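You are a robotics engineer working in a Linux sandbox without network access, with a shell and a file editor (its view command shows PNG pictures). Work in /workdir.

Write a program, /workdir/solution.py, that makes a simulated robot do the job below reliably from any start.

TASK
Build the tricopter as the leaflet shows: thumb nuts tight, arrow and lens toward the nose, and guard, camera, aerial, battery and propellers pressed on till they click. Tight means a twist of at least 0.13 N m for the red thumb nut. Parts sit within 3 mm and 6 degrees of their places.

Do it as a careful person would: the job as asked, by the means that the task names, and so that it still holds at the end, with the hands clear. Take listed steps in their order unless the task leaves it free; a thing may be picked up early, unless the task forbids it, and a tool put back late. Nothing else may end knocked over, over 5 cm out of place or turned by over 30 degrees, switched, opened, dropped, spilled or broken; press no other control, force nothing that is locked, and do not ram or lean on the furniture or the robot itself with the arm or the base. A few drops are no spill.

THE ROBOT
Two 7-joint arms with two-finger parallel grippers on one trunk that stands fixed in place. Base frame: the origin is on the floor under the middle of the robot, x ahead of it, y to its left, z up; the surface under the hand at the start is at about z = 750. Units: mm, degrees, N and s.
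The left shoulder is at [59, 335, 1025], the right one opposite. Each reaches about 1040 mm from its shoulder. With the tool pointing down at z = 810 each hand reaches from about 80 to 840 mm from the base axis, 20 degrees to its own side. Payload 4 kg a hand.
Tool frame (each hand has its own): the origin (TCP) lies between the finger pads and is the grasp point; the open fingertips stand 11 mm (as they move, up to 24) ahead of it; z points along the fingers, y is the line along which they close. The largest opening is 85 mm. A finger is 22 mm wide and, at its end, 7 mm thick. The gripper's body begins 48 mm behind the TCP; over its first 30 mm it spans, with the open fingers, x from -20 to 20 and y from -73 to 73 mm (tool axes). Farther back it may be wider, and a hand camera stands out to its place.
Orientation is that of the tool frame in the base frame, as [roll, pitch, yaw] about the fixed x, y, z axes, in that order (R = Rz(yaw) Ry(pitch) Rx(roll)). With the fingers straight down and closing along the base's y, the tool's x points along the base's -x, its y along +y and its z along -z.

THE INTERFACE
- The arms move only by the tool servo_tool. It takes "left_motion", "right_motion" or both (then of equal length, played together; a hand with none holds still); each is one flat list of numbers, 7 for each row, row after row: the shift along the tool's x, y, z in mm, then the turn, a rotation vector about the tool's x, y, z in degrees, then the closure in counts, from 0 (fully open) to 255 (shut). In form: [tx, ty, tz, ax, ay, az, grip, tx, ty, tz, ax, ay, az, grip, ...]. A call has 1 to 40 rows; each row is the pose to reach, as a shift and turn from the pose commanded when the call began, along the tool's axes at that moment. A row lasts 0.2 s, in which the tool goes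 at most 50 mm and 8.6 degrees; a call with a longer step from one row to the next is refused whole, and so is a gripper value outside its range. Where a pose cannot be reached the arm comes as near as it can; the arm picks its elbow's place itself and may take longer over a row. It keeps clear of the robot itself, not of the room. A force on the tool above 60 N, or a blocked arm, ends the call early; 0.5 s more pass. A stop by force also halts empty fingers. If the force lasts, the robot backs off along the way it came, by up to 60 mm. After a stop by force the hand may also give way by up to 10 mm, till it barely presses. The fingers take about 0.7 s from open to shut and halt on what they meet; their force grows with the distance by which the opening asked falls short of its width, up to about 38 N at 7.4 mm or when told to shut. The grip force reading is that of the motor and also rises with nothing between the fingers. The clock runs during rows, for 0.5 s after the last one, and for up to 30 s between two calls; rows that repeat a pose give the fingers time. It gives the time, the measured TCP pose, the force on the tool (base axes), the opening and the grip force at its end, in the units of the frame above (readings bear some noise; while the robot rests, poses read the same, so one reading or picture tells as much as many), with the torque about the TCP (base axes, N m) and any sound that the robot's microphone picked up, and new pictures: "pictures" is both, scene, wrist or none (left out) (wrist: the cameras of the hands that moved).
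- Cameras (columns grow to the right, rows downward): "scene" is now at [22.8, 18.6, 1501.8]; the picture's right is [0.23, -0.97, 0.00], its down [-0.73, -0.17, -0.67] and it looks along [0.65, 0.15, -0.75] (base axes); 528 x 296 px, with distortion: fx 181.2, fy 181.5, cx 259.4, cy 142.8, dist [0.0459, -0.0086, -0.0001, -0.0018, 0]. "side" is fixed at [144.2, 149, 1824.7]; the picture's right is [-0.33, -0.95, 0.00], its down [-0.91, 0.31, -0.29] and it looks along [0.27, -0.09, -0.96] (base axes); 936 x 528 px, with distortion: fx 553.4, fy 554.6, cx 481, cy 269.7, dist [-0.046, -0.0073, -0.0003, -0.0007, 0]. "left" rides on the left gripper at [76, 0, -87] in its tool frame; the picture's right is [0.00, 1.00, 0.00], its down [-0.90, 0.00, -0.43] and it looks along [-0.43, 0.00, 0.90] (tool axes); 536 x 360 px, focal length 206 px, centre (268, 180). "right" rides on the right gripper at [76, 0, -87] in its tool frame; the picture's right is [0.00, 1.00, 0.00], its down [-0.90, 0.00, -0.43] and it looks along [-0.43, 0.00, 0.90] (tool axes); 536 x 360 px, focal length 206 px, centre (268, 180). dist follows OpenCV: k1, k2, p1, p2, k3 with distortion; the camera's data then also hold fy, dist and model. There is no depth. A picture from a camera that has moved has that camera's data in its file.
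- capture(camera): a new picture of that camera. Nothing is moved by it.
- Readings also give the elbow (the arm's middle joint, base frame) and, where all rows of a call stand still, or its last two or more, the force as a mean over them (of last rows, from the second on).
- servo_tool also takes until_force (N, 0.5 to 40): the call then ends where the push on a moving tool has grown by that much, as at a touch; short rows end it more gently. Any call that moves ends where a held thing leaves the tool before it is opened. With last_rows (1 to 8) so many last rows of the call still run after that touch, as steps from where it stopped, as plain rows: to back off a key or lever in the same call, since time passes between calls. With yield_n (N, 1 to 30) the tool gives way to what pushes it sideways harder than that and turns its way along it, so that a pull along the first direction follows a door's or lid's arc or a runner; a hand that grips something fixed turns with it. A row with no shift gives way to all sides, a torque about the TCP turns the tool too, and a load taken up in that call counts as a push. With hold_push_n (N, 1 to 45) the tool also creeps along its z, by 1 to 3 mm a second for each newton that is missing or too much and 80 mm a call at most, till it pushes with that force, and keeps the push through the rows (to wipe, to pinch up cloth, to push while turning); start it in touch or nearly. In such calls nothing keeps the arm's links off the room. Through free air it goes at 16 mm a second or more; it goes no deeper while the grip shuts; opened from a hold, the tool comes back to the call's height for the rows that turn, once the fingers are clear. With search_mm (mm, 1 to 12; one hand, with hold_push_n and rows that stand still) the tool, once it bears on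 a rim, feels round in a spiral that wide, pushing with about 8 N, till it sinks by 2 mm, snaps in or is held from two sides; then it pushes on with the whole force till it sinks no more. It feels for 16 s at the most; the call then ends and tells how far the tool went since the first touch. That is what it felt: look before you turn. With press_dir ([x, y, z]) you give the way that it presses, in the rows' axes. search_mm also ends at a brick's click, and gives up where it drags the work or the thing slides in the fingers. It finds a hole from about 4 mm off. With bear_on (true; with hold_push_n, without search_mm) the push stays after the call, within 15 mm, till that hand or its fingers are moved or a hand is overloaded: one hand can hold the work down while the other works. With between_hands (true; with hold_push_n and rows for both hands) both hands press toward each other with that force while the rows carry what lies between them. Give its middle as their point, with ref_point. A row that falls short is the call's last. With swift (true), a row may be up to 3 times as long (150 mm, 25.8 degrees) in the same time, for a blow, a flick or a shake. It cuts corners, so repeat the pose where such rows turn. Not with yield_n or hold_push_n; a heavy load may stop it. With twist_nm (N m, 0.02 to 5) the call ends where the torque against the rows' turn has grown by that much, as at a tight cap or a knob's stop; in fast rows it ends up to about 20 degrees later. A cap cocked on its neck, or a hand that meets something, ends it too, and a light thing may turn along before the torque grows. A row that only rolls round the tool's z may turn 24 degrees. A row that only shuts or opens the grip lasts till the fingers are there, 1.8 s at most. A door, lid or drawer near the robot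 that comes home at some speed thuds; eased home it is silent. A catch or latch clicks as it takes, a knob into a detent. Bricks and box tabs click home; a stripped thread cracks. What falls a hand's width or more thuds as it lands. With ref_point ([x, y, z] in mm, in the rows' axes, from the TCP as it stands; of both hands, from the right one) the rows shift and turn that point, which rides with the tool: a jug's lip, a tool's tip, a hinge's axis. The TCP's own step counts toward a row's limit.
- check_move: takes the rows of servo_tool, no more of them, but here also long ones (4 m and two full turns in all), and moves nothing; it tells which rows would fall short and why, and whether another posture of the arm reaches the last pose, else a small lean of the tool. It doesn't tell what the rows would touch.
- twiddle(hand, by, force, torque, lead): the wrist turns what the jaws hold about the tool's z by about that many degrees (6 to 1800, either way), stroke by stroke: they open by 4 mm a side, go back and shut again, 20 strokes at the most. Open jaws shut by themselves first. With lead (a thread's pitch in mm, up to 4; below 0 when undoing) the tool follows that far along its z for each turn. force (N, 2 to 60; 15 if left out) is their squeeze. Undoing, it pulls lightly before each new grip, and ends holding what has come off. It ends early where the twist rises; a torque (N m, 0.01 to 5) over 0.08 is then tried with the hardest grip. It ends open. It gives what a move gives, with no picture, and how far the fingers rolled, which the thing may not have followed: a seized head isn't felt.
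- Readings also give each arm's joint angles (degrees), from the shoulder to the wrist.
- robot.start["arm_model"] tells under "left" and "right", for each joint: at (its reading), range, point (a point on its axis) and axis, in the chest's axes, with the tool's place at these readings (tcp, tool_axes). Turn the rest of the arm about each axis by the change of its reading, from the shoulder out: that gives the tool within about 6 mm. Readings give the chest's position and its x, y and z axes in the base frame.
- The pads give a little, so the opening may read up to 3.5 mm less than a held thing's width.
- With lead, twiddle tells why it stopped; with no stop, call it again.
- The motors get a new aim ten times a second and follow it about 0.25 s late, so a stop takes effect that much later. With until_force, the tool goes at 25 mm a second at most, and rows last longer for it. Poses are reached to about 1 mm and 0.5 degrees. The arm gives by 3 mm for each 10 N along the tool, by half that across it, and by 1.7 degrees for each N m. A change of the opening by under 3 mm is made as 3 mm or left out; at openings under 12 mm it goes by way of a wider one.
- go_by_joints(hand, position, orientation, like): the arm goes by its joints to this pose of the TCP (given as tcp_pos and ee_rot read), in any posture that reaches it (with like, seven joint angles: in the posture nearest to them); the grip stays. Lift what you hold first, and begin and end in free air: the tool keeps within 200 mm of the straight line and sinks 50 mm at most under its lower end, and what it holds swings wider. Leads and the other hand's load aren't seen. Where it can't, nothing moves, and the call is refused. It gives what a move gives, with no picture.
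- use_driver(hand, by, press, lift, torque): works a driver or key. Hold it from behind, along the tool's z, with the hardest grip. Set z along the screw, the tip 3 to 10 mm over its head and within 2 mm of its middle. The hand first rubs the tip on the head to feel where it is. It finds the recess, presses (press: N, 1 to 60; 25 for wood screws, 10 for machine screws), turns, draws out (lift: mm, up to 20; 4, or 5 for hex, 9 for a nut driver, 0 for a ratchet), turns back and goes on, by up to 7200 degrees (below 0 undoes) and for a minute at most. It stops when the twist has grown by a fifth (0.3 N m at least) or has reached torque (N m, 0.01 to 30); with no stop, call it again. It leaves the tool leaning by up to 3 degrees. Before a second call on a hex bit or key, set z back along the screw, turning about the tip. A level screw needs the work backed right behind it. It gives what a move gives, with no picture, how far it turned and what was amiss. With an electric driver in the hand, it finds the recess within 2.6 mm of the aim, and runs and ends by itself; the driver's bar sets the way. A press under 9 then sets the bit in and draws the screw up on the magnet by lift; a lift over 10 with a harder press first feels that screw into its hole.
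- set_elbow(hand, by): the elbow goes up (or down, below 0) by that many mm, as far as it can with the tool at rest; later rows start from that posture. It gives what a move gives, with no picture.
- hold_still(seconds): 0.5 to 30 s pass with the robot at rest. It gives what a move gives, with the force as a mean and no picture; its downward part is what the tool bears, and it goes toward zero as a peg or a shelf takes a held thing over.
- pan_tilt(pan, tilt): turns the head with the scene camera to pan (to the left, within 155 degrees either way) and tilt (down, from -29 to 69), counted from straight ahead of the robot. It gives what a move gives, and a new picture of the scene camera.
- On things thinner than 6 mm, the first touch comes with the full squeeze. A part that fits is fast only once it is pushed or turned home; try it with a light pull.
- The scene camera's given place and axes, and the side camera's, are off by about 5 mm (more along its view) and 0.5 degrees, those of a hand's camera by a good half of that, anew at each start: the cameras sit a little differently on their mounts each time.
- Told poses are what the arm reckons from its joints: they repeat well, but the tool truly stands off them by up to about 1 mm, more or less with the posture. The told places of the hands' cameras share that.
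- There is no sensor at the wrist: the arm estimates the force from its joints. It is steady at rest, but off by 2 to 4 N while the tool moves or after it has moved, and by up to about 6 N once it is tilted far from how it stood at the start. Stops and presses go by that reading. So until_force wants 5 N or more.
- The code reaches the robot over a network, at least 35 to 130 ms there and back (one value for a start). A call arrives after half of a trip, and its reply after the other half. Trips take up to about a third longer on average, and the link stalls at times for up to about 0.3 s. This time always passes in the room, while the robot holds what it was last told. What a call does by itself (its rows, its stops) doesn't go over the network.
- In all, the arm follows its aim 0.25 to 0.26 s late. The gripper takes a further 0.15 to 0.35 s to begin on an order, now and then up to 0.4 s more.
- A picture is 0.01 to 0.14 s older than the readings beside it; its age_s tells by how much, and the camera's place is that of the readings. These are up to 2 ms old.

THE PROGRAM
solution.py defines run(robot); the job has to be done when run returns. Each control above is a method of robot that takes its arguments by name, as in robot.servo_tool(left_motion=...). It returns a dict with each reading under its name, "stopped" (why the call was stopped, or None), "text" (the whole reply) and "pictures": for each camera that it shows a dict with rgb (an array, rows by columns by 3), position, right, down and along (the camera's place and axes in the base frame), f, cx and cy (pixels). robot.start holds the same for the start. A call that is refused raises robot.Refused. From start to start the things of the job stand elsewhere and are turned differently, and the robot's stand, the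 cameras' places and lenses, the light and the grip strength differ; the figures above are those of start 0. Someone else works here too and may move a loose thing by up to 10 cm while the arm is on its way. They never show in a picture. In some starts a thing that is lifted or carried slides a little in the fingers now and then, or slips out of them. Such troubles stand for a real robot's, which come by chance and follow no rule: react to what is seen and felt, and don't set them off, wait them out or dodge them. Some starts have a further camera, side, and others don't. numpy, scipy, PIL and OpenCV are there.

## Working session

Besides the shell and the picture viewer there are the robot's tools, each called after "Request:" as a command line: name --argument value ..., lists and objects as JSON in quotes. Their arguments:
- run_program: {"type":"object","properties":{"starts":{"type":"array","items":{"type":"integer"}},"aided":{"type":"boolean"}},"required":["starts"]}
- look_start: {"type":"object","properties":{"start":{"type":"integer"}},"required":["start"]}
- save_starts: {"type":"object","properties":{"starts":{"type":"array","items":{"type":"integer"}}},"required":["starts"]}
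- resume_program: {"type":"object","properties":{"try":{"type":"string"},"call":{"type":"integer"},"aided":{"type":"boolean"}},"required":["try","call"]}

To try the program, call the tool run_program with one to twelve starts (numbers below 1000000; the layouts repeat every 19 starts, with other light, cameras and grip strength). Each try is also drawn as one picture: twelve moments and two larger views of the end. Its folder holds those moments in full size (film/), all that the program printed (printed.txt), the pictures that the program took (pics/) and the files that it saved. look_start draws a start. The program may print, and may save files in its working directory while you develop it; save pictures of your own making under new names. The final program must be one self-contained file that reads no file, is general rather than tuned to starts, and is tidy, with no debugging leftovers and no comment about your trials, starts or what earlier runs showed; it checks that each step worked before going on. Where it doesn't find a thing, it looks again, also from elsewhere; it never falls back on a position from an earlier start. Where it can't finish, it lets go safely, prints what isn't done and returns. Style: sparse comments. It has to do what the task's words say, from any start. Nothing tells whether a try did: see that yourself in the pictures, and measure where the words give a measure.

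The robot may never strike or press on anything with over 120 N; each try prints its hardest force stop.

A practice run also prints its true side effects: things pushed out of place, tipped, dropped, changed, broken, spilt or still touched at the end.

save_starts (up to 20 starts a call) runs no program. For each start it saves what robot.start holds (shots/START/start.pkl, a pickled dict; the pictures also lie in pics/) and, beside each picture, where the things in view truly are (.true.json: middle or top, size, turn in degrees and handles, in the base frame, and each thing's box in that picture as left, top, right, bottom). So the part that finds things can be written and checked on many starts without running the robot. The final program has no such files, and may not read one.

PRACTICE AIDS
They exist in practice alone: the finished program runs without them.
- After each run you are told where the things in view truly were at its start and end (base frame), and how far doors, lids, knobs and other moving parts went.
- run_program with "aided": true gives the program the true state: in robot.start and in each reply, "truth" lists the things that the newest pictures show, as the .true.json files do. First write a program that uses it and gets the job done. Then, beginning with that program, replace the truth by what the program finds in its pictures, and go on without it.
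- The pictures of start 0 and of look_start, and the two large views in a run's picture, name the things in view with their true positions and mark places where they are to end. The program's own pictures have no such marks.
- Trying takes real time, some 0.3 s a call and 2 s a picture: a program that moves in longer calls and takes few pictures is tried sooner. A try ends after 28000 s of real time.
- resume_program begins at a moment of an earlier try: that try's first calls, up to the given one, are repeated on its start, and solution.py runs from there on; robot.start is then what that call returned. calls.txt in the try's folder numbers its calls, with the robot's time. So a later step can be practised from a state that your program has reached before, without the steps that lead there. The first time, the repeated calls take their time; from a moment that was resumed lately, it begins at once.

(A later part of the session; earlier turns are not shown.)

```bash
cd /workdir; cat src/a_geom.py src/b_shape.py src/c_parts.py
```

```text
import collections
import contextlib
import functools
import itertools

import cv2
import numpy as np
from scipy.spatial import ConvexHull
from scipy.spatial.transform import Rotation

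TABLE = 750.0
X, Y, Z = np.eye(3)


# ---------------------------------------------------------------- poses

def turn(vector):
    return Rotation.from_rotvec(np.asarray(vector, float), degrees=True).as_matrix()


def turn_of(rotation):
    return Rotation.from_matrix(rotation[:3, :3]).as_rotvec(degrees=True)


def pose(position=(0, 0, 0), rotation=np.eye(3)):
    T = np.eye(4)
    T[:3, :3], T[:3, 3] = rotation, position
    return T


def flat(x, y, z, yaw=0.0):
    return pose((x, y, z), turn(Z * yaw))


def shifted(T, by):
    return pose(T[:3, 3] + by, T[:3, :3])


def inv(T):
    return pose(-T[:3, :3].T @ T[:3, 3], T[:3, :3].T)


def apply(T, points):
    return np.asarray(points, float) @ T[:3, :3].T + T[:3, 3]


def heading(vector):
    return np.degrees(np.arctan2(vector[1], vector[0]))


def yaw_of(T):
    return heading(T[:3, 0])


def lean_of(T):
    return np.degrees(np.arccos(np.clip(T[2, 2], -1, 1)))


def wrap(angle, period=360.0):
    return (angle + period / 2) % period - period / 2


def norm(v):
    return np.linalg.norm(v, axis=-1)


def unit(v):
    v = np.asarray(v, float)
    return v / np.maximum(norm(v), 1e-9)[..., None]


def ramp(value, low, high):
    return np.clip((value - low) / (high - low), 0, 1)


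def rectangle(x0, x1, y0, y1):
    return np.array([(x0, y0), (x1, y0), (x1, y1), (x0, y1)], float)


def square(x, y, side):
    return rectangle(x - side / 2, x + side / 2, y - side / 2, y + side / 2)


def circle(x, y, r, n=12):
    a = np.arange(n) * 2 * np.pi / n
    return np.c_[x + r * np.cos(a), y + r * np.sin(a)]


def lifted(outline, *heights):
    return np.vstack([np.c_[outline, np.full(len(outline), z)] for z in heights])


def hull_planes(corners):
    planes = ConvexHull(corners).equations
    return planes[np.unique(planes.round(3) + 0.0, axis=0, return_index=True)[1]]


# ---------------------------------------------------------------- shapes

HUES = {'red': (358, 14), 'orange': (20, 11), 'brass': (40, 14), 'yellow': (53, 12), 'lime': (106, 22),
        'green': (143, 22), 'blue': (220, 16), 'navy': (243, 24)}
INKS = list(HUES) + ['dark', 'light', 'any', 'table']


class Shape:
    """A part as convex solids, with sample points on its edges and its coloured faces."""

    def __init__(self, pitch=1.5):
        self.pitch, self.solids, self.rims, self.faces = pitch, [], [], []

    def count(self, length):
        return max(2, int(round(length / self.pitch)))

    def rim(self, points, along, face1, face2, out, ink, radius=0.0, crease=False):
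        columns = [np.broadcast_to(c, points.shape) for c in (points, along, face1, face2, out)]
        self.rims.append(np.c_[np.hstack(columns), np.tile([INKS.index(ink), radius, crease], (len(points), 1))])

    def line(self, a, b, face1, face2, out, ink, radius=0.0, crease=False, inset=0.6):
        a, b = np.asarray(a, float), np.asarray(b, float)
        along, n = unit(b - a), self.count(norm(b - a))
        inset = min(inset, norm(b - a) / 4)
        points = np.linspace(a + along * inset, b - along * inset, 2 * n + 1)[1::2]
        self.rim(points, along, face1, face2, out, ink, radius, crease)

    def face(self, outline, z, ink, holes=()):
        low, high = outline.min(0), outline.max(0)
        step = max(1.5, np.sqrt(np.prod(high - low) / 40))
        axes = [np.linspace(a, b, 2 * self.count((b - a) * self.pitch / step) + 1)[1::2] for a, b in zip(low, high)]
        depth = lambda poly, p: cv2.pointPolygonTest(np.float32(poly), p, True)
        points = [p for p in itertools.product(*axes)
                  if depth(outline, p) > 0.7 and all(depth(h, p) < -0.7 for h in holes)]
        if points:
            self.skin(lifted(np.array(points), z), Z, ink)

    def skin(self, points, normal, ink):
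        self.faces.append(np.c_[points, np.broadcast_to(normal, points.shape), np.full(len(points), INKS.index(ink))])

    def sleeve(self, r, heights, ink):
        points = lifted(circle(0, 0, r), *heights)
        self.skin(points, unit(points * [1, 1, 0]), ink)

    def wall(self, a, b, z0, z1, ink, crease=False):
        n = unit(np.cross(np.r_[b, 0] - np.r_[a, 0], Z))
        self.line([*a, z1], [*b, z1], Z, n, n + Z, ink, crease=crease)
        self.line([*a, z0], [*b, z0], -Z, n, n - Z, ink)
        return n

    def prism(self, outline, z0, z1, ink=None, crease=False, solid=True):
        if solid:
            self.solids.append(lifted(outline, z0, z1))
        if ink:
            normals = [self.wall(a, b, z0, z1, ink, crease) for a, b in zip(outline, np.roll(outline, -1, 0))]
            for p, n1, n2 in zip(outline, normals, np.roll(normals, 1, 0)):
                if z1 - z0 > 4:
                    self.line([*p, z0], [*p, z1], n1, n2, n1 + n2, ink)

    def mark(self, outline, z, ink):
        for a, b in zip(outline, np.roll(outline, -1, 0)):
            self.line([*a, z], [*b, z], Z, Z, unit(np.cross(np.r_[b - a, 0], Z)), ink)

    def ring(self, x, y, r, z, ink, facing=0, crease=False):
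        points = lifted(circle(x, y, r, max(10, self.count(2 * np.pi * r))), z)
        radial = unit(points - [x, y, z])
        faces = (Z * facing, radial) if facing else (Z, Z)
        self.rim(points, np.cross(Z, radial), *faces, radial + Z * facing, ink, crease=crease)

    def rod(self, x, y, r, z0, z1, ink=None, ends=(-1, 1), crease=False):
        self.solids.append(lifted(circle(x, y, r), z0, z1))
        if ink:
            for end in ends:
                self.ring(x, y, r, z1 if end > 0 else z0, ink, end, crease and end > 0)
            for side in (-r, r):
                self.line([x, y, z0], [x, y, z1], 0 * Z, 0 * Z, 0 * Z, ink, side)

    def add(self, other, T):
        R = T[:3, :3]
        self.solids += [apply(T, s) for s in other.solids]
        for e in other.rims:
            self.rims.append(np.c_[apply(T, e[:, :3]), (e[:, 3:15].reshape(-1, 4, 3) @ R.T).reshape(-1, 12), e[:, 15:]])
        self.faces += [np.c_[apply(T, s[:, :3]), s[:, 3:6] @ R.T, s[:, 6]] for s in other.faces]

    def done(self):
        self.edges = np.vstack(self.rims or [np.zeros((0, 18))])
        self.paint = np.vstack(self.faces or [np.zeros((0, 7))])
        self.corners = np.vstack(self.solids or [self.edges[:, :3]])
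        self.centre = (self.corners.min(0) + self.corners.max(0)) / 2
        self.radius = norm(self.corners - self.centre).max()
        planes = [hull_planes(s) for s in self.solids]
        self.first = np.cumsum([0] + [len(p) for p in planes])[:-1]
        self.planes = np.vstack(planes or [np.zeros((0, 4))])
        return self

    def hides(self, T, points, eye, margin):
        """Which points are hidden from the eye by this shape at T, grown by margin."""
        hidden = np.zeros(len(points), bool)
        back = inv(T)
        p, e = apply(back, points), apply(back, eye)
        ray = e - p
        share = np.clip(((self.centre - p) * ray).sum(1) / (ray * ray).sum(1), 0, 1)
        near = norm(p + ray * share[:, None] - self.centre) < self.radius + max(margin, 0)
        if near.any() and len(self.planes):
            height = p[near] @ self.planes[:, :3].T + self.planes[:, 3] - margin
            slope = ray[near] @ self.planes[:, :3].T
            t = -height / np.where(abs(slope) < 1e-9, 1e-9, slope)
            enter = np.maximum.reduceat(np.where(slope <= -1e-9, t, 0.0), self.first, axis=1)
            leave = np.minimum.reduceat(np.where(slope > -1e-9, t, 1.0), self.first, axis=1)
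            hidden[near] = (np.maximum(enter, 0) < np.minimum(leave, 1)).any(1)
        return hidden

    def distance(self, T, points):
        """A lower bound of each point's distance from the shape at T."""
        height = apply(inv(T), points) @ self.planes[:, :3].T + self.planes[:, 3]
        return np.maximum.reduceat(height, self.first, axis=1).min(1)


# ---------------------------------------------------------------- the gripper

MOUNT = pose((76.29, 0, -87.14), np.array([[0, -0.90267, -0.43036], [1, 0, 0], [0, -0.43036, 0.90267]]))


def finger_reach(opening):
    """How far the fingertips stand ahead of the TCP."""
    return np.sqrt(57.5 ** 2 - (opening / 2 - 5.7) ** 2) - 33.2


def gripper(opening):
    return gripper_at(round(opening * 2) / 2)


@functools.cache
def gripper_at(opening):
    s, half, tip = Shape(), opening / 2, finger_reach(opening)
    knuckle, swing = np.array([half + 7.7, tip - 44.5]), np.radians(45 * (1 - opening / 85))
    elbow = np.array([30.6 + 31.8 * np.cos(swing - 0.13), -83 + 31.8 * np.sin(swing - 0.13)])
    heel = knuckle + [18, -6.5]
    back = ((half + 5, tip - 1), (half + 9, tip - 2), (half + 14, tip - 10), (half + 15, tip - 40),
            (half + 5, tip - 40))

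    def joint(centre, r, width):
        return [(x, *p) for p in circle(*centre, r, 8) for x in (-width, width)]

    pieces = [lifted(rectangle(-11, 11, half, half + 7.5), tip - 38, tip),
              [(x, *p) for x in (-7.5, 7.5) for p in back],
              joint(knuckle, 6.5, 19.5) + joint((13.2, -77), 7.5, 19.5),
              joint(knuckle, 6.5, 14) + joint(heel, 6.5, 14),
              joint(heel, 6.5, 14) + joint(elbow, 10, 14)]
    s.solids = [np.array(piece, float) * [1, side, 1] for piece in pieces for side in (-1, 1)]
    s.solids.append(np.r_[lifted(rectangle(-31, 31, -20, 20), -63), lifted(circle(0, 0, 39), -80, -150)])
    return s.done()


def jaw_outline():
    """Edges of the open fingers as the hand's camera sees them, in the tool's frame."""
    s, facing = Shape(0.7), unit([1, 0, -1])
    for a, b, out in (((-11, 42.78, -23), (-11, 42.78, 5), -X - Y),
                      ((-6, 42.6, 10.55), (6, 42.6, 10.55), Z - Y),
                      ((10, 43.5, 8.69), (10, 48, 8.69), X + Z),
                      ((7.5, 55.69, -22.5), (7.5, 55.6, -9.3), Y),
                      ((19.5, 20.68, -59.8), (19.5, 29.92, -49), Z - Y),
                      ((13.5, 70.51, -56.8), (13.5, 72.34, -42), Y),
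                      ((14.23, 8.49, -51), (14.23, 12.99, -51), X + Z),
                      ((14.23, 7.49, -51), (11.29, 1.5, -51), X + Z)):
        for mirror in (X + Y + Z, X - Y + Z):
            s.line(a * mirror, b * mirror, facing, facing, out * mirror, 'dark', inset=0)
    return s.done()


# ---------------------------------------------------------------- the parts (z up from their feet, x to the nose)

ARM_HEADINGS = (90, -90, 180)
STUD, MOTOR = 37.0, 105.2
PINS = ((42, 16), (42, -16), (74, 16), (74, -16))
POST, SOCKET = (-36, -32), (107.7, 0)


def frame_shape():
    s = Shape(2.0)
    s.prism(np.array([(-50, -50), (22, -50), (44, -30), (44, 30), (22, 50), (-50, 50)], float), 0, 3)
    s.prism(rectangle(39, 124, -30, 30), 0, 3)
    for side in (1, -1):
        border = (np.array([(-22, -50), (22, -50), (44, -30), (98, -30)]) * [1, side])[::side]
        for a, b in zip(border, border[1:]):
            s.wall(a, b, 0, 3, 'dark')
        for x0, x1, y0, y1 in ((-64, -24, 51, 64.5), (-64, -51, 22, 51), (100, 137.5, 30.5, 44),
                               (124.5, 137.5, 16, 31)):
            s.prism(rectangle(x0, x1, *sorted((side * y0, side * y1))), 0, 5.5)
        s.face(rectangle(45, 95, *sorted((side * 36, side * 52))), 0, 'light')
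    s.wall((-50, 20), (-50, -20), 0, 3, 'dark')
    s.wall((124, -14), (124, 14), 0, 3, 'dark')
    for x, y in PINS:
        s.rod(x, y, 1.8, 3, 25, 'any', ends=())
    for angle in ARM_HEADINGS:
        x, y, _ = turn(Z * angle) @ X
        s.rod(STUD * x, STUD * y, 2.5, 3, 19.5, 'any', ends=())
        s.rod(17 * x, 17 * y, 2.3, 3, 10)
    s.rod(*POST, 3, 3, 10.5, 'brass', ends=(1,))
    s.prism(rectangle(SOCKET[0] - 12.3, SOCKET[0] + 12.3, -13, 13), 3, 9.5, 'navy')
    s.face(rectangle(-45, 20, -45, 45), 3, 'dark')
    s.face(rectangle(45, 92, -26, 26), 3, 'dark')
    s.skin(np.array([(SOCKET[0] + x, y, 9.5) for x, y in circle(0, 0, 11, 4)]), Z, 'navy')
    return s.done()


def arm_shape():
    s = Shape()
    s.prism(rectangle(10.8, 53, -8, 8), 3, 11.1)
    s.prism(rectangle(52, MOTOR, -8, 8), 0, 11.1)
    for a, b, z in (((10.8, 8), (10.8, -8), 3), ((10.8, -8), (53, -8), 3), ((53, 8), (10.8, 8), 3),
                    ((53, -8), (90, -8), 0), ((90, 8), (53, 8), 0)):
        s.wall(a, b, z, 11.1, 'navy')
    s.rod(MOTOR, 0, 14.5, 0, 11.1, 'navy')
    s.rod(MOTOR, 0, 10, 11, 15)
    s.rod(MOTOR, 0, 11.5, 15, 26, 'dark', ends=(1,))
    s.rod(MOTOR, 0, 10.7, 26, 27.8, 'dark', ends=(1,))
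    s.ring(MOTOR, 0, 4.6, 28.3, 'light')
    s.rod(MOTOR, 0, 1.8, 27.8, 37)
    holes = [square(x, 0, 5.5) for x in (17, STUD)]
    for hole in holes:
        s.mark(hole, 11.1, 'dark')
    s.prism(rectangle(59, 80.3, -5.75, 5.75), 11, 14.4, 'red')
    s.face(rectangle(11, 58, -7, 7), 11.1, 'navy', holes)
    s.face(rectangle(60, 79, -5, 5), 14.4, 'red')
    s.skin(lifted(circle(MOTOR, 0, 8), 27.8), Z, 'dark')
    return s.done()


def plate_shape():
    s = Shape()
    s.prism(rectangle(-24.2, 30.1, -17.6, 17.6), 0, 12, 'any', crease=True)
    s.mark(rectangle(-21, 26.9, -14.4, 14.4), 12, 'any')
    for angle in ARM_HEADINGS:
        tab, root = Shape(), 24.2 if angle == 180 else 17.6
        outline = rectangle(root, 46.3, -9, 9)
        tab.prism(outline, 0, 3.9)
        for a, b in zip(outline, outline[1:]):
            tab.wall(a, b, 0, 3.9, 'any', crease=True)
        tab.mark(square(STUD, 0, 5.6), 3.9, 'dark')
        tab.face(rectangle(root, 33, -8, 8), 3.9, 'any')
        s.add(tab, flat(0, 0, 0, angle))
    return s.done()


def washer_shape(ink, radius, z0, z1, foot, bore, mouth):
    s = Shape(1.1)
    s.rod(0, 0, radius, z0, z1, ink, crease=ink == 'yellow')
    s.rod(0, 0, foot, 0, z0)
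    s.ring(0, 0, bore, mouth, 'dark')
    s.skin(lifted(circle(0, 0, (radius + bore) / 2), z1), Z, ink)
    s.sleeve(radius, np.linspace(z0, z1, 4)[1:3], ink)
    return s.done()


def board_shape():
    s = Shape()
    s.prism(square(0, 0, 42), 0, 1.9, 'green')
    holes = [square(x, y, 4.3) for x in (-16, 16) for y in (-16, 16)]
    arrow = np.array([(-1, -2.25), (7.9, -2.25), (7.9, -6.9), (18.3, 0), (7.9, 6.9), (7.9, 2.25), (-1, 2.25)])
    chip = square(-10, 0, 10)
    for hole in holes:
        s.mark(hole, 1.9, 'dark')
    for y in (15.5, -21):
        s.prism(rectangle(-7.9, 7.9, y, y + 5.5), 1.9, 8, 'light')
    s.mark(chip, 2.7, 'dark')
    s.mark(arrow, 1.9, 'light')
    s.face(rectangle(-20, 20, -14, 14), 1.9, 'green', [arrow, chip])
    s.face(arrow, 1.9, 'light')
    s.skin(lifted(circle(-10, 0, 3, 6), 2.7), Z, 'dark')
    return s.done()


def guard_shape():
    s = Shape()
    s.prism(square(0, 0, 45.1), 10.5, 18, 'orange', crease=True)
    s.solids.append(np.r_[lifted(square(0, 0, 45.1), 18), lifted(square(0, 0, 14), 20)])
    for x, y in square(0, 0, 32):
        s.rod(x, y, 4.8, 0, 10.5, 'orange', ends=(-1,))
    s.face(square(0, 0, 42), 20, 'orange')
    return s.done()


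def battery_shape():
    s = Shape()
    corner = np.array([(23.85, 12.8), (22.75, 13.9)])
    outline = np.r_[corner, corner[::-1] * [-1, 1], -corner, corner[::-1] * [1, -1]]
    s.prism(outline, 0.6, 17.1, 'any', crease=True, solid=False)
    s.solids.append(np.r_[lifted(outline, 0.6, 17.1), lifted(rectangle(-22.9, 22.9, -12.9, 12.9), 0, 19)])
    for end in (1, -1):
        s.wall((-12 * end, -13.9 * end), (12 * end, -13.9 * end), 0.6, 17.1, 'blue')
        s.line((12.1 * end, -12.9, 19), (12.1 * end, 12.9, 19), Z, Z, X * end, 'blue')
        s.line((22.9 * end, -12.9, 19), (22.9 * end, 12.9, 19), Z, Z, X * end, 'any')
        for side in (1, -1):
            s.line((12 * end, 13.9 * side, 1), (12 * end, 13.9 * side, 17), Y * side, Y * side, X * end, 'blue')
        s.skin(np.array([(18 * end, y, 19) for y in range(-9, 10, 3)]), Z, 'any')
        s.skin(np.array([(x, 13.9 * end, z) for x in (-8, 0, 8) for z in (6, 13)]), Y * end, 'blue')
        s.skin(np.array([(x, y * end, 19) for x, y in ((10, 11), (7, 11), (4, 11), (10.5, 8))]), Z, 'blue')
    return s.done()


def camera_shape():
    s, barrel = Shape(1.5), Shape(0.8)
    s.prism(rectangle(-8.6, 8.6, -9.1, 9.1), 0, 20.3, 'any', crease=True)
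    s.face(square(0, 0, 12), 20.3, 'any')
    for normal in (-X, Y, -Y):
        s.skin(np.array([9 * normal + a * np.cross(normal, Z) + z * Z for a in (-4, 4) for z in (7, 14)]), normal, 'dark')
    barrel.rod(0, 0, 6.15, 8.6, 18.6, 'any', ends=(1,))
    barrel.sleeve(6.15, (11, 13.5, 16), 'dark')
    s.add(barrel, pose((0, 0, 13.1), turn(Y * 90)))
    return s.done()


def aerial_shape():
    s = Shape(1.2)
    s.rod(0, 0, 6.25, 0, 8.6, 'brass', ends=(-1,))
    s.rod(0, 0, 6.6, 8.6, 33.8, 'any')
    s.ring(0, 0, 4, 37, 'any')
    s.solids.append(np.r_[lifted(circle(0, 0, 6.6), 33.8), lifted(circle(0, 0, 4), 37)])
    s.sleeve(6.25, (2, 4.3, 6.6), 'brass')
    s.sleeve(6.6, (14, 22, 30), 'light')
    return s.done()


def propeller_shape():
    s, blade = Shape(), Shape()
    s.rod(0, 0, 6.4, 0, 12.5, 'lime')
    s.rod(0, 0, 4, 12.5, 14)
    angles = np.radians(np.arange(-150, 151, 15.0))
    x, y = 23.8 + np.where(np.cos(angles) > 0, 21.4, 20.4) * np.cos(angles), 6.5 * np.sin(angles)
    border, normal = np.c_[x, y, 6.75 + 0.35 * y], unit([0, -0.35, 1])
    for a, b in zip(border, border[1:]):
        blade.line(a, b, normal, normal, unit(np.cross(b - a, normal)), 'lime', inset=0)
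    blade.solids.append(np.r_[border - 0.4 * Z, border + 0.1 * Z])
    blade.skin(np.array([(x, y, 6.85 + 0.35 * y) for x in range(14, 39, 6) for y in (-2, 2)]), normal, 'lime')
    for angle in (0, 180):
        s.add(blade, flat(0, 0, 0, angle))
    s.skin(lifted(circle(0, 0, 2.5, 4), 14), Z, 'lime')
    return s.done()


def leaflet_shape():
    s, card = Shape(6.0), Shape(6.0)
    card.mark(rectangle(0, 300, -211, 211), 0, 'any')
    card.solids = [lifted(rectangle(up, up + 20, -213, 213), -4, 0) for up in range(0, 300, 20)]
    s.add(card, pose((0, 0, 2), turn(Y * -62)))
    return s.done()


def block_shape():
    s = Shape()
    s.prism(square(0, 0, 28), 0, 10, 'any', crease=True)
    s.face(square(0, 0, 26), 10, 'brass')
    return s.done()


UPRIGHT, ON_END, ON_SIDE, OVER = np.eye(3), turn(Y * 90), turn(X * 90), turn(Y * 180)

# A way to grip a part: the width, the face (x0, x1, z0, z1) and the best x on it, in a frame whose y is the squeeze.
Hold = collections.namedtuple('Hold', 'width face aim frame', defaults=(0, np.eye(4)))


class Kind:
    """A sort of part. spot: the ink, place and size of the patch that it is found by; period: the turn after
    which it looks the same (0 if round); rests: the ways it lies, each with the height that it lies at."""

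    def __init__(self, name, shape, count, spot, period, holds=(), rests=((UPRIGHT, 0),)):
        self.name, self.shape, self.count, self.period, self.holds = name, shape, count, period, holds
        self.ink, self.anchor, self.blur = INKS.index(spot[0]), np.array(spot[1], float), spot[2]
        self.turns = np.array([flat(0, 0, 0, yaw) for yaw in range(0, 360, period or 15)])
        self.rests = []
        for rotation, height in rests:
            x, y, _ = rotation @ self.anchor
            self.rests.append(pose((-x, -y, height - (shape.corners @ rotation[2]).min()), rotation))
        self.table_rests = [rest for rest, (_, height) in zip(self.rests, rests) if not height]


FRAME = Kind('frame', frame_shape(), 1, ('navy', (*SOCKET, 9), 9), 360)
ARM = Kind('motor arm', arm_shape(), 3, ('red', (69.6, 0, 14), 5), 360, [Hold(16, (42, 88, 0, 11), 63)])
PLATE = Kind('clamp plate', plate_shape(), 1, ('any', (0, 0, 6), 14), 360,
             [Hold(35.2, (-24, 30, 4, 12)), Hold(54.3, (-17, 17, 4, 12), 0, flat(2.95, 0, 0, 90))])
NUT = Kind('thumb nut', washer_shape('red', 11.25, 5, 14.8, 7, 2.3, 15.5), 3, ('red', (0, 0, 12), 6), 0,
           [Hold(22.5, (0, 0, 4, 15))])
SLEEVE = Kind('sleeve', washer_shape('yellow', 6, 0.7, 11.8, 5.5, 2, 11.8), 4, ('yellow', (0, 0, 8), 3.5), 0,
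              [Hold(12, (0, 0, 0, 12))])
BOARD = Kind('board', board_shape(), 1, ('green', (0, 0, 2), 11), 360, [Hold(42, (-8, 8, 0, 8))],
             ((UPRIGHT, 10), (UPRIGHT, 0)))
GUARD = Kind('guard', guard_shape(), 1, ('orange', (0, 0, 17), 12), 90, [Hold(45.1, (-22, 22, 10.5, 18))])
AERIAL = Kind('aerial', aerial_shape(), 1, ('brass', (0, 0, 4.3), 3), 0, [Hold(13.2, (0, 0, 10, 34))],
              ((ON_END, 0), (UPRIGHT, 0)))
CAMERA = Kind('camera', camera_shape(), 1, ('dark', (2, 0, 13), 6), 360, [Hold(18.2, (-8, 8, 0, 20))])
BATTERY = Kind('battery', battery_shape(), 1, ('blue', (0, 0, 15), 8), 180, [Hold(27.8, (-22, 22, 0, 19))])
PROPELLER = Kind('propeller', propeller_shape(), 3, ('lime', (0, 0, 8), 14), 180, [Hold(12.8, (0, 0, 0, 12.5))])
KINDS = (ARM, GUARD, BOARD, PROPELLER, BATTERY, NUT, SLEEVE, AERIAL, PLATE, CAMERA)
BLOCK = Kind('block under the board', block_shape(), 1, ('brass', (0, 0, 10), 9), 360,
             [Hold(28, (-14, 14, 0, 10), 0, flat(0, 0, 0, yaw)) for yaw in (0, 90)])
LEAFLET = leaflet_shape()

# A part's place on the frame; entry: how far above it the part first meets its pins; click: whether it is pressed on.
Seat = collections.namedtuple('Seat', 'name kind T entry click', defaults=(False,))
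SIDES = dict(zip(('left', 'right', 'tail'), ARM_HEADINGS))
STEPS = ([Seat(f'{side} motor arm', ARM, flat(0, 0, 0, yaw), 18) for side, yaw in SIDES.items()],
         [Seat('clamp plate', PLATE, flat(0, 0, 11.5), 10)],
         [Seat(f'{side} thumb nut', NUT, flat(0, 0, 15.6, yaw) @ flat(STUD, 0, 0), 5) for side, yaw in SIDES.items()],
         [Seat(f'sleeve {k}', SLEEVE, flat(x, y, 3.5), 23) for k, (x, y) in enumerate(PINS, 1)],
         [Seat('board', BOARD, flat(58, 0, 15.6), 11)],
         [Seat('guard', GUARD, flat(58, 0, 17.5), 9, True)],
         [Seat('aerial', AERIAL, flat(*POST, 3.5), 8, True)],
         [Seat('camera', CAMERA, flat(*SOCKET, 3.5), 6.5, True)],
         [Seat('battery', BATTERY, flat(2.95, 0, 15.4), 9, True)],
         [Seat(f'{side} propeller', PROPELLER, flat(0, 0, 28, yaw) @ flat(MOTOR, 0, 0), 9, True)
          for side, yaw in SIDES.items()])
```

```bash
cd /workdir; cat src/d_vision.py src/e_search.py
```

```text
# ---------------------------------------------------------------- seeing

def likeness(rgb, ink):
    """How well colours (1 is the table's grey) match an ink, from 0 to 1."""
    name = INKS[ink]
    top, low = rgb.max(-1), rgb.min(-1)
    if name in HUES:
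        r, g, b = np.moveaxis(rgb, -1, 0)
        hue = np.degrees(np.arctan2(np.sqrt(3) * (g - b), 2 * r - g - b))
        centre, width = HUES[name]
        return ramp(abs(wrap(hue - centre)), 1.7 * width, 0.8 * width) * ramp((top - low) / (top + 0.08), 0.1, 0.28)
    if name == 'dark':
        return ramp(top, 0.85, 0.55)
    pale = ramp((top - low) / (top + 0.08), 0.35, 0.2)
    return pale * {'light': ramp(low, 0.7, 1.2), 'table': ramp(low, 0.25, 0.5), 'any': 1}[name]


class View:
    """A picture, its camera's pose, and the things known to stand in the way of sight."""

    def __init__(self, rgb, camera, lens, blockers=(), table=TABLE):
        self.camera, self.lens, self.blockers, self.table = camera, lens, list(blockers), table
        self.rgb = np.float32(rgb)
        lower = self.rgb[:self.rgb.shape[0] * 2 // 3:3, ::3].reshape(-1, 3)
        pale = lower[(np.ptp(lower, axis=1) < 0.25 * lower.max(1)) & (lower.min(1) > 50) & (lower.max(1) < 245)]
        if len(pale) > 200:
            self.rgb /= np.float32(np.median(pale / pale.mean(1)[:, None], axis=0) * np.median(pale.mean(1)))
        else:
            self.rgb /= 128
        self.size = np.array(rgb.shape[1::-1])
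        self.cache = {}

    @property
    def eye(self):
        return self.camera[:3, 3]

    def project(self, points):
        p = (points - self.eye) @ self.camera[:3, :3]
        return p[..., :2] / np.maximum(p[..., 2:], 1.0) * self.lens[0] + self.lens[1:]

    def on_level(self, pixels, z):
        pixels = np.asarray(pixels, float)
        ray = np.concatenate([(pixels - self.lens[1:]) / self.lens[0], np.ones_like(pixels[..., :1])], -1)
        ray = ray @ self.camera[:3, :3].T
        return self.eye + ray * (z - self.eye[2]) / np.minimum(ray[..., 2:], -1e-3)

    def sample(self, pixels):
        return cv2.remap(self.rgb, np.float32(pixels), None, cv2.INTER_CUBIC, borderMode=cv2.BORDER_REPLICATE)

    def sees(self, points, others=(), border=3):
        pixels = self.project(points)
        seen = ((pixels > border) & (pixels < self.size - 1 - border)).all(1)
        for shape, T, margin in self.blockers + list(others):
            if seen.any():
                seen[seen] = ~shape.hides(T, points[seen], self.eye, margin)
        return seen

    def mask(self, others=()):
        """1 where nothing known is in the way."""
        mask = np.ones(self.rgb.shape[:2], np.uint8)
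        for shape, T, _ in self.blockers + list(others):
            for solid in shape.solids:
                pixels = np.clip(self.project(apply(T, solid)), -4000, 4000)
                cv2.fillConvexPoly(mask, cv2.convexHull(np.int32(np.rint(pixels))), 0)
        return cv2.erode(mask, np.ones((5, 5)))

    def ink_map(self, ink):
        if ink not in self.cache:
            self.cache[ink] = np.float32(likeness(cv2.GaussianBlur(self.rgb, (0, 0), 0.6), ink))
        return self.cache[ink]

    def edge_maps(self):
        if 'edges' not in self.cache:
            smooth = np.sqrt(np.maximum(cv2.GaussianBlur(self.rgb, (0, 0), 0.7), 0) + 0.05)
            gx, gy = (cv2.Sobel(smooth, cv2.CV_32F, *d, scale=1 / 8) for d in ((1, 0), (0, 1)))
            maps = []
            for a in np.arange(8) * np.pi / 8:
                across, along = (norm(gx * np.cos(b) + gy * np.sin(b)) for b in (a, a + np.pi / 2))
                strength = np.float32(ramp(across - along, 0.008, 0.05))
                maps.append(cv2.GaussianBlur(cv2.dilate(strength, np.ones((2, 2))), (2 * 2 + 1,) * 2, 0.9))
            self.cache['edges'] = np.array(maps)
        return self.cache['edges']


def outline_in(view, shape, T, others=(), most=1000):
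    """The shape's edge points that the view shows: points, pixels, outward normals and inks."""
    e, R = shape.edges, T[:3, :3]
    points = apply(T, e[:, :3])
    along, face1, face2, out = (e[:, k:k + 3] @ R.T for k in (3, 6, 9, 12))
    sight = unit(view.eye - points)
    side = unit(np.cross(along, sight)) * e[:, 16:17]
    points, out = points + side, out + side
    front1, front2 = (face1 * sight).sum(1) > 0, (face2 * sight).sum(1) > 0
    marked = (face1 == face2).all(1)
    crease = front1 & front2 & ~marked
    keep = np.where(e[:, 16] != 0, abs((along * sight).sum(1)) < 0.97,
                    (front1 != front2) | (marked & ((face1 * sight).sum(1) > 0.3)) | (crease & (e[:, 17] > 0)))
    keep[keep] = np.arange(keep.sum()) % (1 + keep.sum() // most) == 0
    keep[keep] = view.sees(points[keep], [*others, (shape, T, -0.25)])
    points, along, out = points[keep], along[keep], out[keep]
    pixels = view.project(points)
    normal = unit(view.project(points + 0.1 * along) - pixels)[:, ::-1] * [1, -1]
    normal *= np.where(((view.project(points + 0.1 * out) - pixels) * normal).sum(1) < 0, -1, 1)[:, None]
    inks = np.where(crease[keep], INKS.index('any'), e[keep, 15]).astype(int)
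    return points, pixels, normal, inks


def find_edges(view, pixels, normal, inks, reach):
    """For each point, the offset along its normal to the best fitting edge in the picture, and that edge's merit."""
    steps = np.arange(-np.ceil(reach) - 2, np.ceil(reach) + 2.1, 0.5)
    line = pixels[:, None] + normal[:, None] * steps[:, None]
    aside = (normal[:, ::-1] * [0.6, -0.6])[:, None]
    profile = np.maximum((view.sample(line - aside) + view.sample(line + aside)) / 2, 0)
    slope = norm(profile[:, 2:] - profile[:, :-2])
    before, here, after = slope[:, 1:-3], slope[:, 2:-2], slope[:, 3:-1]
    inner, outer = profile[:, :-6], profile[:, 6:]
    level = (inner.mean(-1) + outer.mean(-1)) / 2 + 0.15
    merit = ramp(here / level, 0.05, 0.3) * (0.7 + 0.3 * ramp(here / level, 0.3, 1.2))
    for ink in np.unique(inks):
        rows = inks == ink
        if INKS[ink] in HUES:
            glare = 0.5 * ramp(inner[rows].min(-1), 1.2, 1.5) * (inner[rows].mean(-1) > outer[rows].mean(-1))
            merit[rows] *= ((0.1 + 0.9 * np.maximum(likeness(inner[rows], ink), glare))
                            * (1 - 0.7 * likeness(outer[rows], ink)))
        elif INKS[ink] != 'any':
            rise = (outer[rows].mean(-1) - inner[rows].mean(-1)) / level[rows]
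            merit[rows] *= ramp(rise if INKS[ink] == 'dark' else -rise, 0.0, 0.25)
    merit *= (here >= before) & (here > after)
    offset = steps[3:-3] + 0.25 * np.clip((before - after) / np.minimum(before - 2 * here + after, -1e-6), -1, 1)
    best = (merit * np.exp(-0.5 * (offset / reach) ** 2)).argmax(1)
    rows = np.arange(len(pixels))
    return offset[rows, best], merit[rows, best]


def paint_in(view, shape, T, others=()):
    points = apply(T, shape.paint[:, :3])
    keep = ((shape.paint[:, 3:6] @ T[:3, :3].T) * unit(view.eye - points)).sum(1) > 0.2
    keep[keep] = view.sees(points[keep], [*others, (shape, T, -0.25)])
    return points[keep], shape.paint[keep, 6].astype(int)


class Fit:
    def __init__(self, T, edges=0.0, colour=0.0, count=0, spread=None):
        self.T, self.edges, self.colour, self.count = T, edges, colour, count
        self.spread = np.full(6, 99.0) if spread is None else spread
        self.score = edges * (0.4 + 0.6 * colour) * min(1.0, count / 20)


def edge_terms(view, shape, T, others, reach):
    """The shape's edge points in the view, the pixels each moves by per mm, its offset from an edge, and the merit."""
    points, pixels, normal, inks = outline_in(view, shape, T, others)
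    if not len(points):
        return points, points, np.zeros(0), np.zeros(0)
    gain = np.stack([((view.project(points + 0.01 * a) - pixels) * normal).sum(1) / 0.01 for a in (X, Y, Z)], 1)
    return points, gain, *find_edges(view, pixels, normal, inks, reach)


def levers(points, gain, pivot):
    return np.c_[gain, np.radians(np.cross(points - pivot, gain))]


def drift_of(T, prior):
    return np.r_[T[:3, 3] - prior[:3, 3], turn_of(T[:3, :3] @ prior[:3, :3].T)]


def nudged(T, step):
    return pose(T[:3, 3] + step[:3], turn(step[3:]) @ T[:3, :3])


def toward(T, fit):
    """T moved toward a fit, by as much as that is to be trusted."""
    return nudged(T, drift_of(fit.T, T) * 0.85 * ramp(fit.edges * min(1.0, fit.count / 40), 0.3, 0.8))


def robust_step(terms, slack, drift, reach):
    """The step that best closes the offsets, its spread, and the share of the points that then lie on an edge."""
    J, offset, merit = map(np.concatenate, zip(*terms))
    stiffness, step = np.diag(1 / np.asarray(slack, float) ** 2), np.zeros(len(slack))
    for width in (reach, reach / 2, reach / 3, reach / 3):
        weight = merit / (1 + ((offset - J @ step) / width) ** 2) ** 2
        firmness = J.T @ (J * weight[:, None]) + stiffness
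        step = np.linalg.solve(firmness, J.T @ (weight * offset) - stiffness @ drift)
    hits = ramp(merit, 0.05, 0.4) * ramp(abs(offset - J @ step), 1.3, 0.6)
    return step, np.sqrt(np.diag(np.linalg.inv(firmness))), hits


def refine(shape, T, views, slack, others=(), reaches=(4, 3, 2, 1.5, 1.5), prior=None):
    """Move the shape till its edges lie on the pictures' edges. slack: the play in shift (mm) and turn (degrees)."""
    prior = T if prior is None else prior
    for reach in reaches:
        terms = [edge_terms(view, shape, T, others, reach) for view in views]
        terms = [(levers(points, gain, T[:3, 3]), offset, merit) for points, gain, offset, merit in terms]
        step, spread, hits = robust_step(terms, slack, drift_of(T, prior), reach)
        if not len(hits):
            return Fit(T)
        T = nudged(T, step)
    colours = []
    for view in views:
        points, inks = paint_in(view, shape, T, others)
        colours += [lookup(view.ink_map(ink), view.project(points[inks == ink])).mean() for ink in np.unique(inks)]
    return Fit(T, hits.mean(), np.mean(colours or [1.0]), len(hits), spread)


# ---------------------------------------------------------------- finding

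LYING = (6, 6, 0.6, 0.3, 0.3, 10)


def grid(xs, ys):
    return np.stack([*np.meshgrid(xs, ys, indexing='ij'), np.zeros((len(xs), len(ys)))], -1)


def blurred(image, sigma):
    return cv2.GaussianBlur(image, (0, 0), sigma)


def lookup(image, pixels, *layer):
    u, v = np.rint(np.moveaxis(pixels, -1, 0)).astype(int)
    return image[(*layer, np.clip(v, 0, image.shape[-2] - 1), np.clip(u, 0, image.shape[-1] - 1))]


def agreement(view, shape, T, shifts, others=()):
    """How well the picture shows the shape at T, for each of the shifts."""
    points, _, normal, _ = outline_in(view, shape, T, others, 150)
    if len(points) < 10:
        return np.zeros(len(shifts))
    layer = np.rint(np.arctan2(normal[:, 1], normal[:, 0]) * 8 / np.pi).astype(int) % 8
    edges = lookup(view.edge_maps(), view.project(points + shifts[:, None]), layer).mean(1)
    points, inks = paint_in(view, shape, T, others)
    colours = [lookup(view.ink_map(ink), view.project(points[inks == ink] + shifts[:, None])).mean(1)
               for ink in np.unique(inks)]
    return (edges + 0.1) * (0.2 + np.mean(colours or [0.5], axis=0))


def scan(view, shape, poses, span, others=(), axes=(X, Y), keep=4):
    """The few best places near the given poses, to start a fit from."""
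    step = max(1.0, norm(view.eye - poses[0][:3, 3]) / view.lens[0] * 1.2)
    steps = np.arange(-np.ceil(span / step), np.ceil(span / step) + 1) * step
    shifts, found = np.array(list(itertools.product(steps, repeat=len(axes)))) @ np.array(axes), []
    for T in poses:
        scores = agreement(view, shape, T, shifts, others)
        found.append((scores.max(), shifted(T, shifts[scores.argmax()])))
    chosen = []
    found.sort(key=lambda item: -item[0])
    for score, T in found:
        if (len(chosen) < keep and score > max(0.15, 0.7 * found[0][0])
                and all(norm(turn_of(inv(T) @ U)) > 35 or abs(T[2, 3] - U[2, 3]) > 5 for U in chosen)):
            chosen.append(T)
    return chosen


def calibrate(views):
    """The camera's true place on the hand, from views (in the tool's frame) of the open fingers."""
    outline, steps = jaw_outline(), np.arange(-12, 12.1, 1.0)
    shifts = np.array(list(itertools.product(steps, steps[6:-6], steps)))
    scores = sum(agreement(view, outline, np.eye(4), shifts) for view in views)
    fits = []
    for _ in range(4):
        start = shifts[scores.argmax()]
        scores[norm(shifts - start) < 3] = 0
        fits.append(refine(outline, pose(start), views, (5, 5, 5, 0.4, 0.4, 0.4), reaches=(7, 5, 3, 2, 1.5, 1.5),
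                           prior=np.eye(4)))
    return max(fits, key=lambda fit: fit.score)


def calibrate_finely(shots, mount, frame):
    """The camera's place on the hand and the frame's on the table, from shots that show the frame and the fingers."""
    outline, level = jaw_outline(), flat(*frame[:2, 3], TABLE, yaw_of(frame))
    views = [View(rgb, tool @ mount, lens, [(gripper(85), tool, 2.0)]) for rgb, lens, tool in shots]
    bare = [View(rgb, mount, lens) for rgb, lens, _ in shots]
    for reach in (5, 4, 3, 2, 1.5, 1.5):
        terms = []
        for view, plain, (_, _, tool) in zip(views, bare, shots):
            view.camera, plain.camera = tool @ mount, mount
            points, gain, offset, merit = edge_terms(view, FRAME.shape, frame, (), reach)
            own = -levers(apply(inv(tool), points), gain @ tool[:3, :3], mount[:3, 3])
            terms.append((np.c_[own, levers(points, gain, frame[:3, 3])], offset, merit))
            points, gain, offset, merit = edge_terms(plain, outline, np.eye(4), (), reach)
            own = -levers(points, gain, mount[:3, 3])
            terms.append((np.c_[own, 0 * own], offset, 0.15 * merit))
        step, _, hits = robust_step(terms, (5, 5, 5, 0.5, 0.5, 0.5, 5, 5, 0.15, 0.1, 0.1, 3),
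                                    np.r_[drift_of(mount, MOUNT), drift_of(frame, level)], reach)
        mount, frame = nudged(mount, step[:6]), nudged(frame, step[6:])
    LOG('fine', drift_of(mount, MOUNT), 'frame', drift_of(frame, np.eye(4)))  #DEV
    for view in views:  #DEV
        LOG('  ', round(refine(FRAME.shape, frame, [view], (.01,) * 6, reaches=(1.5,)).score, 2), drift_of(refine(FRAME.shape, frame, [view], (2, 2, 2, .1, .1, 2)).T, frame))  #DEV
    return mount, frame


def spots(view, kind, centre, radius, others):
    """Places where the kind's ink gathers, each with how clear it is."""
    steps = np.arange(-radius - 20, radius + 20, 2.0)
    points = grid(steps, steps) + [*centre[:2], view.table + kind.anchor[2]]
    pixels = np.float32(view.project(points))
    ink = view.ink_map(kind.ink)
    if INKS[kind.ink] == 'any':
        ink = ink * view.edge_maps().max(0)
    elif INKS[kind.ink] == 'dark':
        ink = -0.7 * np.log(view.rgb.max(-1) + 0.1)
    ink, free, ground = (cv2.remap(np.float32(image), pixels, None, cv2.INTER_LINEAR)
                         for image in (ink, view.mask(others), view.ink_map(INKS.index('table'))))
    near, wide = (blurred(ink * free, kind.blur * k) / (blurred(free, kind.blur * k) + 0.1) for k in (0.5, 1.5))
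    response = (near - wide) * free * ramp(blurred(ground, 15), 0.1, 0.4)
    peaks = response == cv2.dilate(response, np.ones((2 * int(kind.blur) + 1,) * 2))
    peaks &= (response > 0.07) & (norm(points[..., :2] - centre[:2]) < radius)
    return list(zip(points[peaks], response[peaks] * ramp(norm(points[peaks] - view.eye), 700, 250)))


def fits_at(view, kind, spot, others):
    """Fits of a part of this kind, lying in any way at about that spot."""
    poses, fits = [], []
    for rest in kind.rests:
        period = kind.period if rest[2, 2] ** 2 > 0.9 else 360
        step = np.clip(300 / kind.shape.radius, 3, 15)
        yaws = np.arange(-21, 22, step) if kind is FRAME else np.arange(0, period or 1, step)
        level = view.on_level(view.project(spot), view.table + apply(rest, kind.anchor)[2])
        poses += [flat(*level[:2], view.table, yaw) @ rest for yaw in yaws]
    for T in scan(view, kind.shape, poses, 3 + kind.blur, others):
        fits.append(refine(kind.shape, T, [view], LYING, others))
        fits[-1].score *= ramp(seen_share(view, kind.shape, fits[-1].T, others), 0.1, 0.8)
    return fits


def alike(kind, A, B, shift=6.0, angle=20.0):
    """Whether two poses put a part of this kind in the same place."""
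    if norm(apply(A, kind.shape.centre) - apply(B, kind.shape.centre)) > shift:
        return False
    gap = inv(A) @ B
    return lean_of(gap) < angle and (not kind.period or abs(wrap(yaw_of(gap), kind.period)) < angle)


def overlaps(shape, T, others):
    points = apply(T, shape.centre + 0.6 * (np.r_[shape.corners, [shape.centre]] - shape.centre))
    return any((other.distance(U, points) < 0).mean() > 0.15 or norm(apply(U, other.centre) - points[-1]) < 11
               for other, U, _ in others if norm(apply(U, other.centre) - points[-1]) < other.radius + shape.radius)


def find(kind, views, count, others, centre, radius):
    """The best supported places of so many parts of a kind."""
    leads = [(clear, spot, view) for view in views for spot, clear in spots(view, kind, centre, radius, others)]
    tried, fits, distinct, chosen = [], [], [], []
    for _, spot, view in sorted(leads, key=lambda lead: -lead[0]):
        if len(tried) < 4 * count + len(views) + 2 and sum(norm(spot - other) < 15 for other in tried) < 2:
            tried.append(spot)
            fits += fits_at(view, kind, spot, others)
    for fit in sorted(fits, key=lambda fit: -fit.score):
        if (len(distinct) < 2 * count + 4 and fit.score > 0.25 and not overlaps(kind.shape, fit.T, others)
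                and not any(alike(kind, fit.T, other.T) for other in distinct)):
            distinct.append(fit)
    for fit in sorted((cross_check(fit, kind, views, others) for fit in distinct), key=lambda fit: -fit.score):
        taken = [(kind.shape, other.T, 0) for other in chosen]
        if len(chosen) < count and not overlaps(kind.shape, fit.T, taken):
            chosen.append(fit)
    return chosen


def seen_share(view, shape, T, others=()):
    return view.sees(apply(T, shape.edges[::7, :3]), others).mean()


def cross_check(fit, kind, views, others):
    """The fit again, over all views that have a good sight of the place."""
    views = [view for view in views if seen_share(view, kind.shape, fit.T, others) > 0.9
             and norm(view.eye - fit.T[:3, 3]) < 420]
    if len(views) < 2:
        fit.score *= 0.85
        return fit
    joint = refine(kind.shape, fit.T, views, LYING, others)
    singles = [refine(kind.shape, joint.T, [view], (2, 2, 0.6, 0.3, 0.3, 2), others, (3, 2, 1.5)) for view in views]
    joint.score = np.mean([single.score for single in singles])
    return joint


def find_leaflet(views, frame):
    """The leaflet stands beyond the nose: first its foot line is found, then its two sides."""

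    def best(bases, shifts):
        scores = [sum(agreement(view, LEAFLET, T, shifts @ T[:3, :3].T) for view in views) for T in bases]
        i, k = np.unravel_index(np.argmax(scores), np.shape(scores))
        return bases[i] @ pose(shifts[k])

    T = best([frame @ flat(260, 0, 0, yaw) for yaw in range(-16, 17)],
             grid(np.arange(-90, 90, 2.0), np.arange(-120, 121, 40.0)).reshape(-1, 3))
    for span in (200, 40):
        T = best([T @ flat(0, 0, 0, yaw) for yaw in (-0.7, 0, 0.7)],
                 grid(np.arange(-4, 5, 2.0), np.arange(-span, span + 1, 2.0)).reshape(-1, 3))
    return refine(LEAFLET, T, views, (5, 5, 0.5, 0.1, 2, 1))
```

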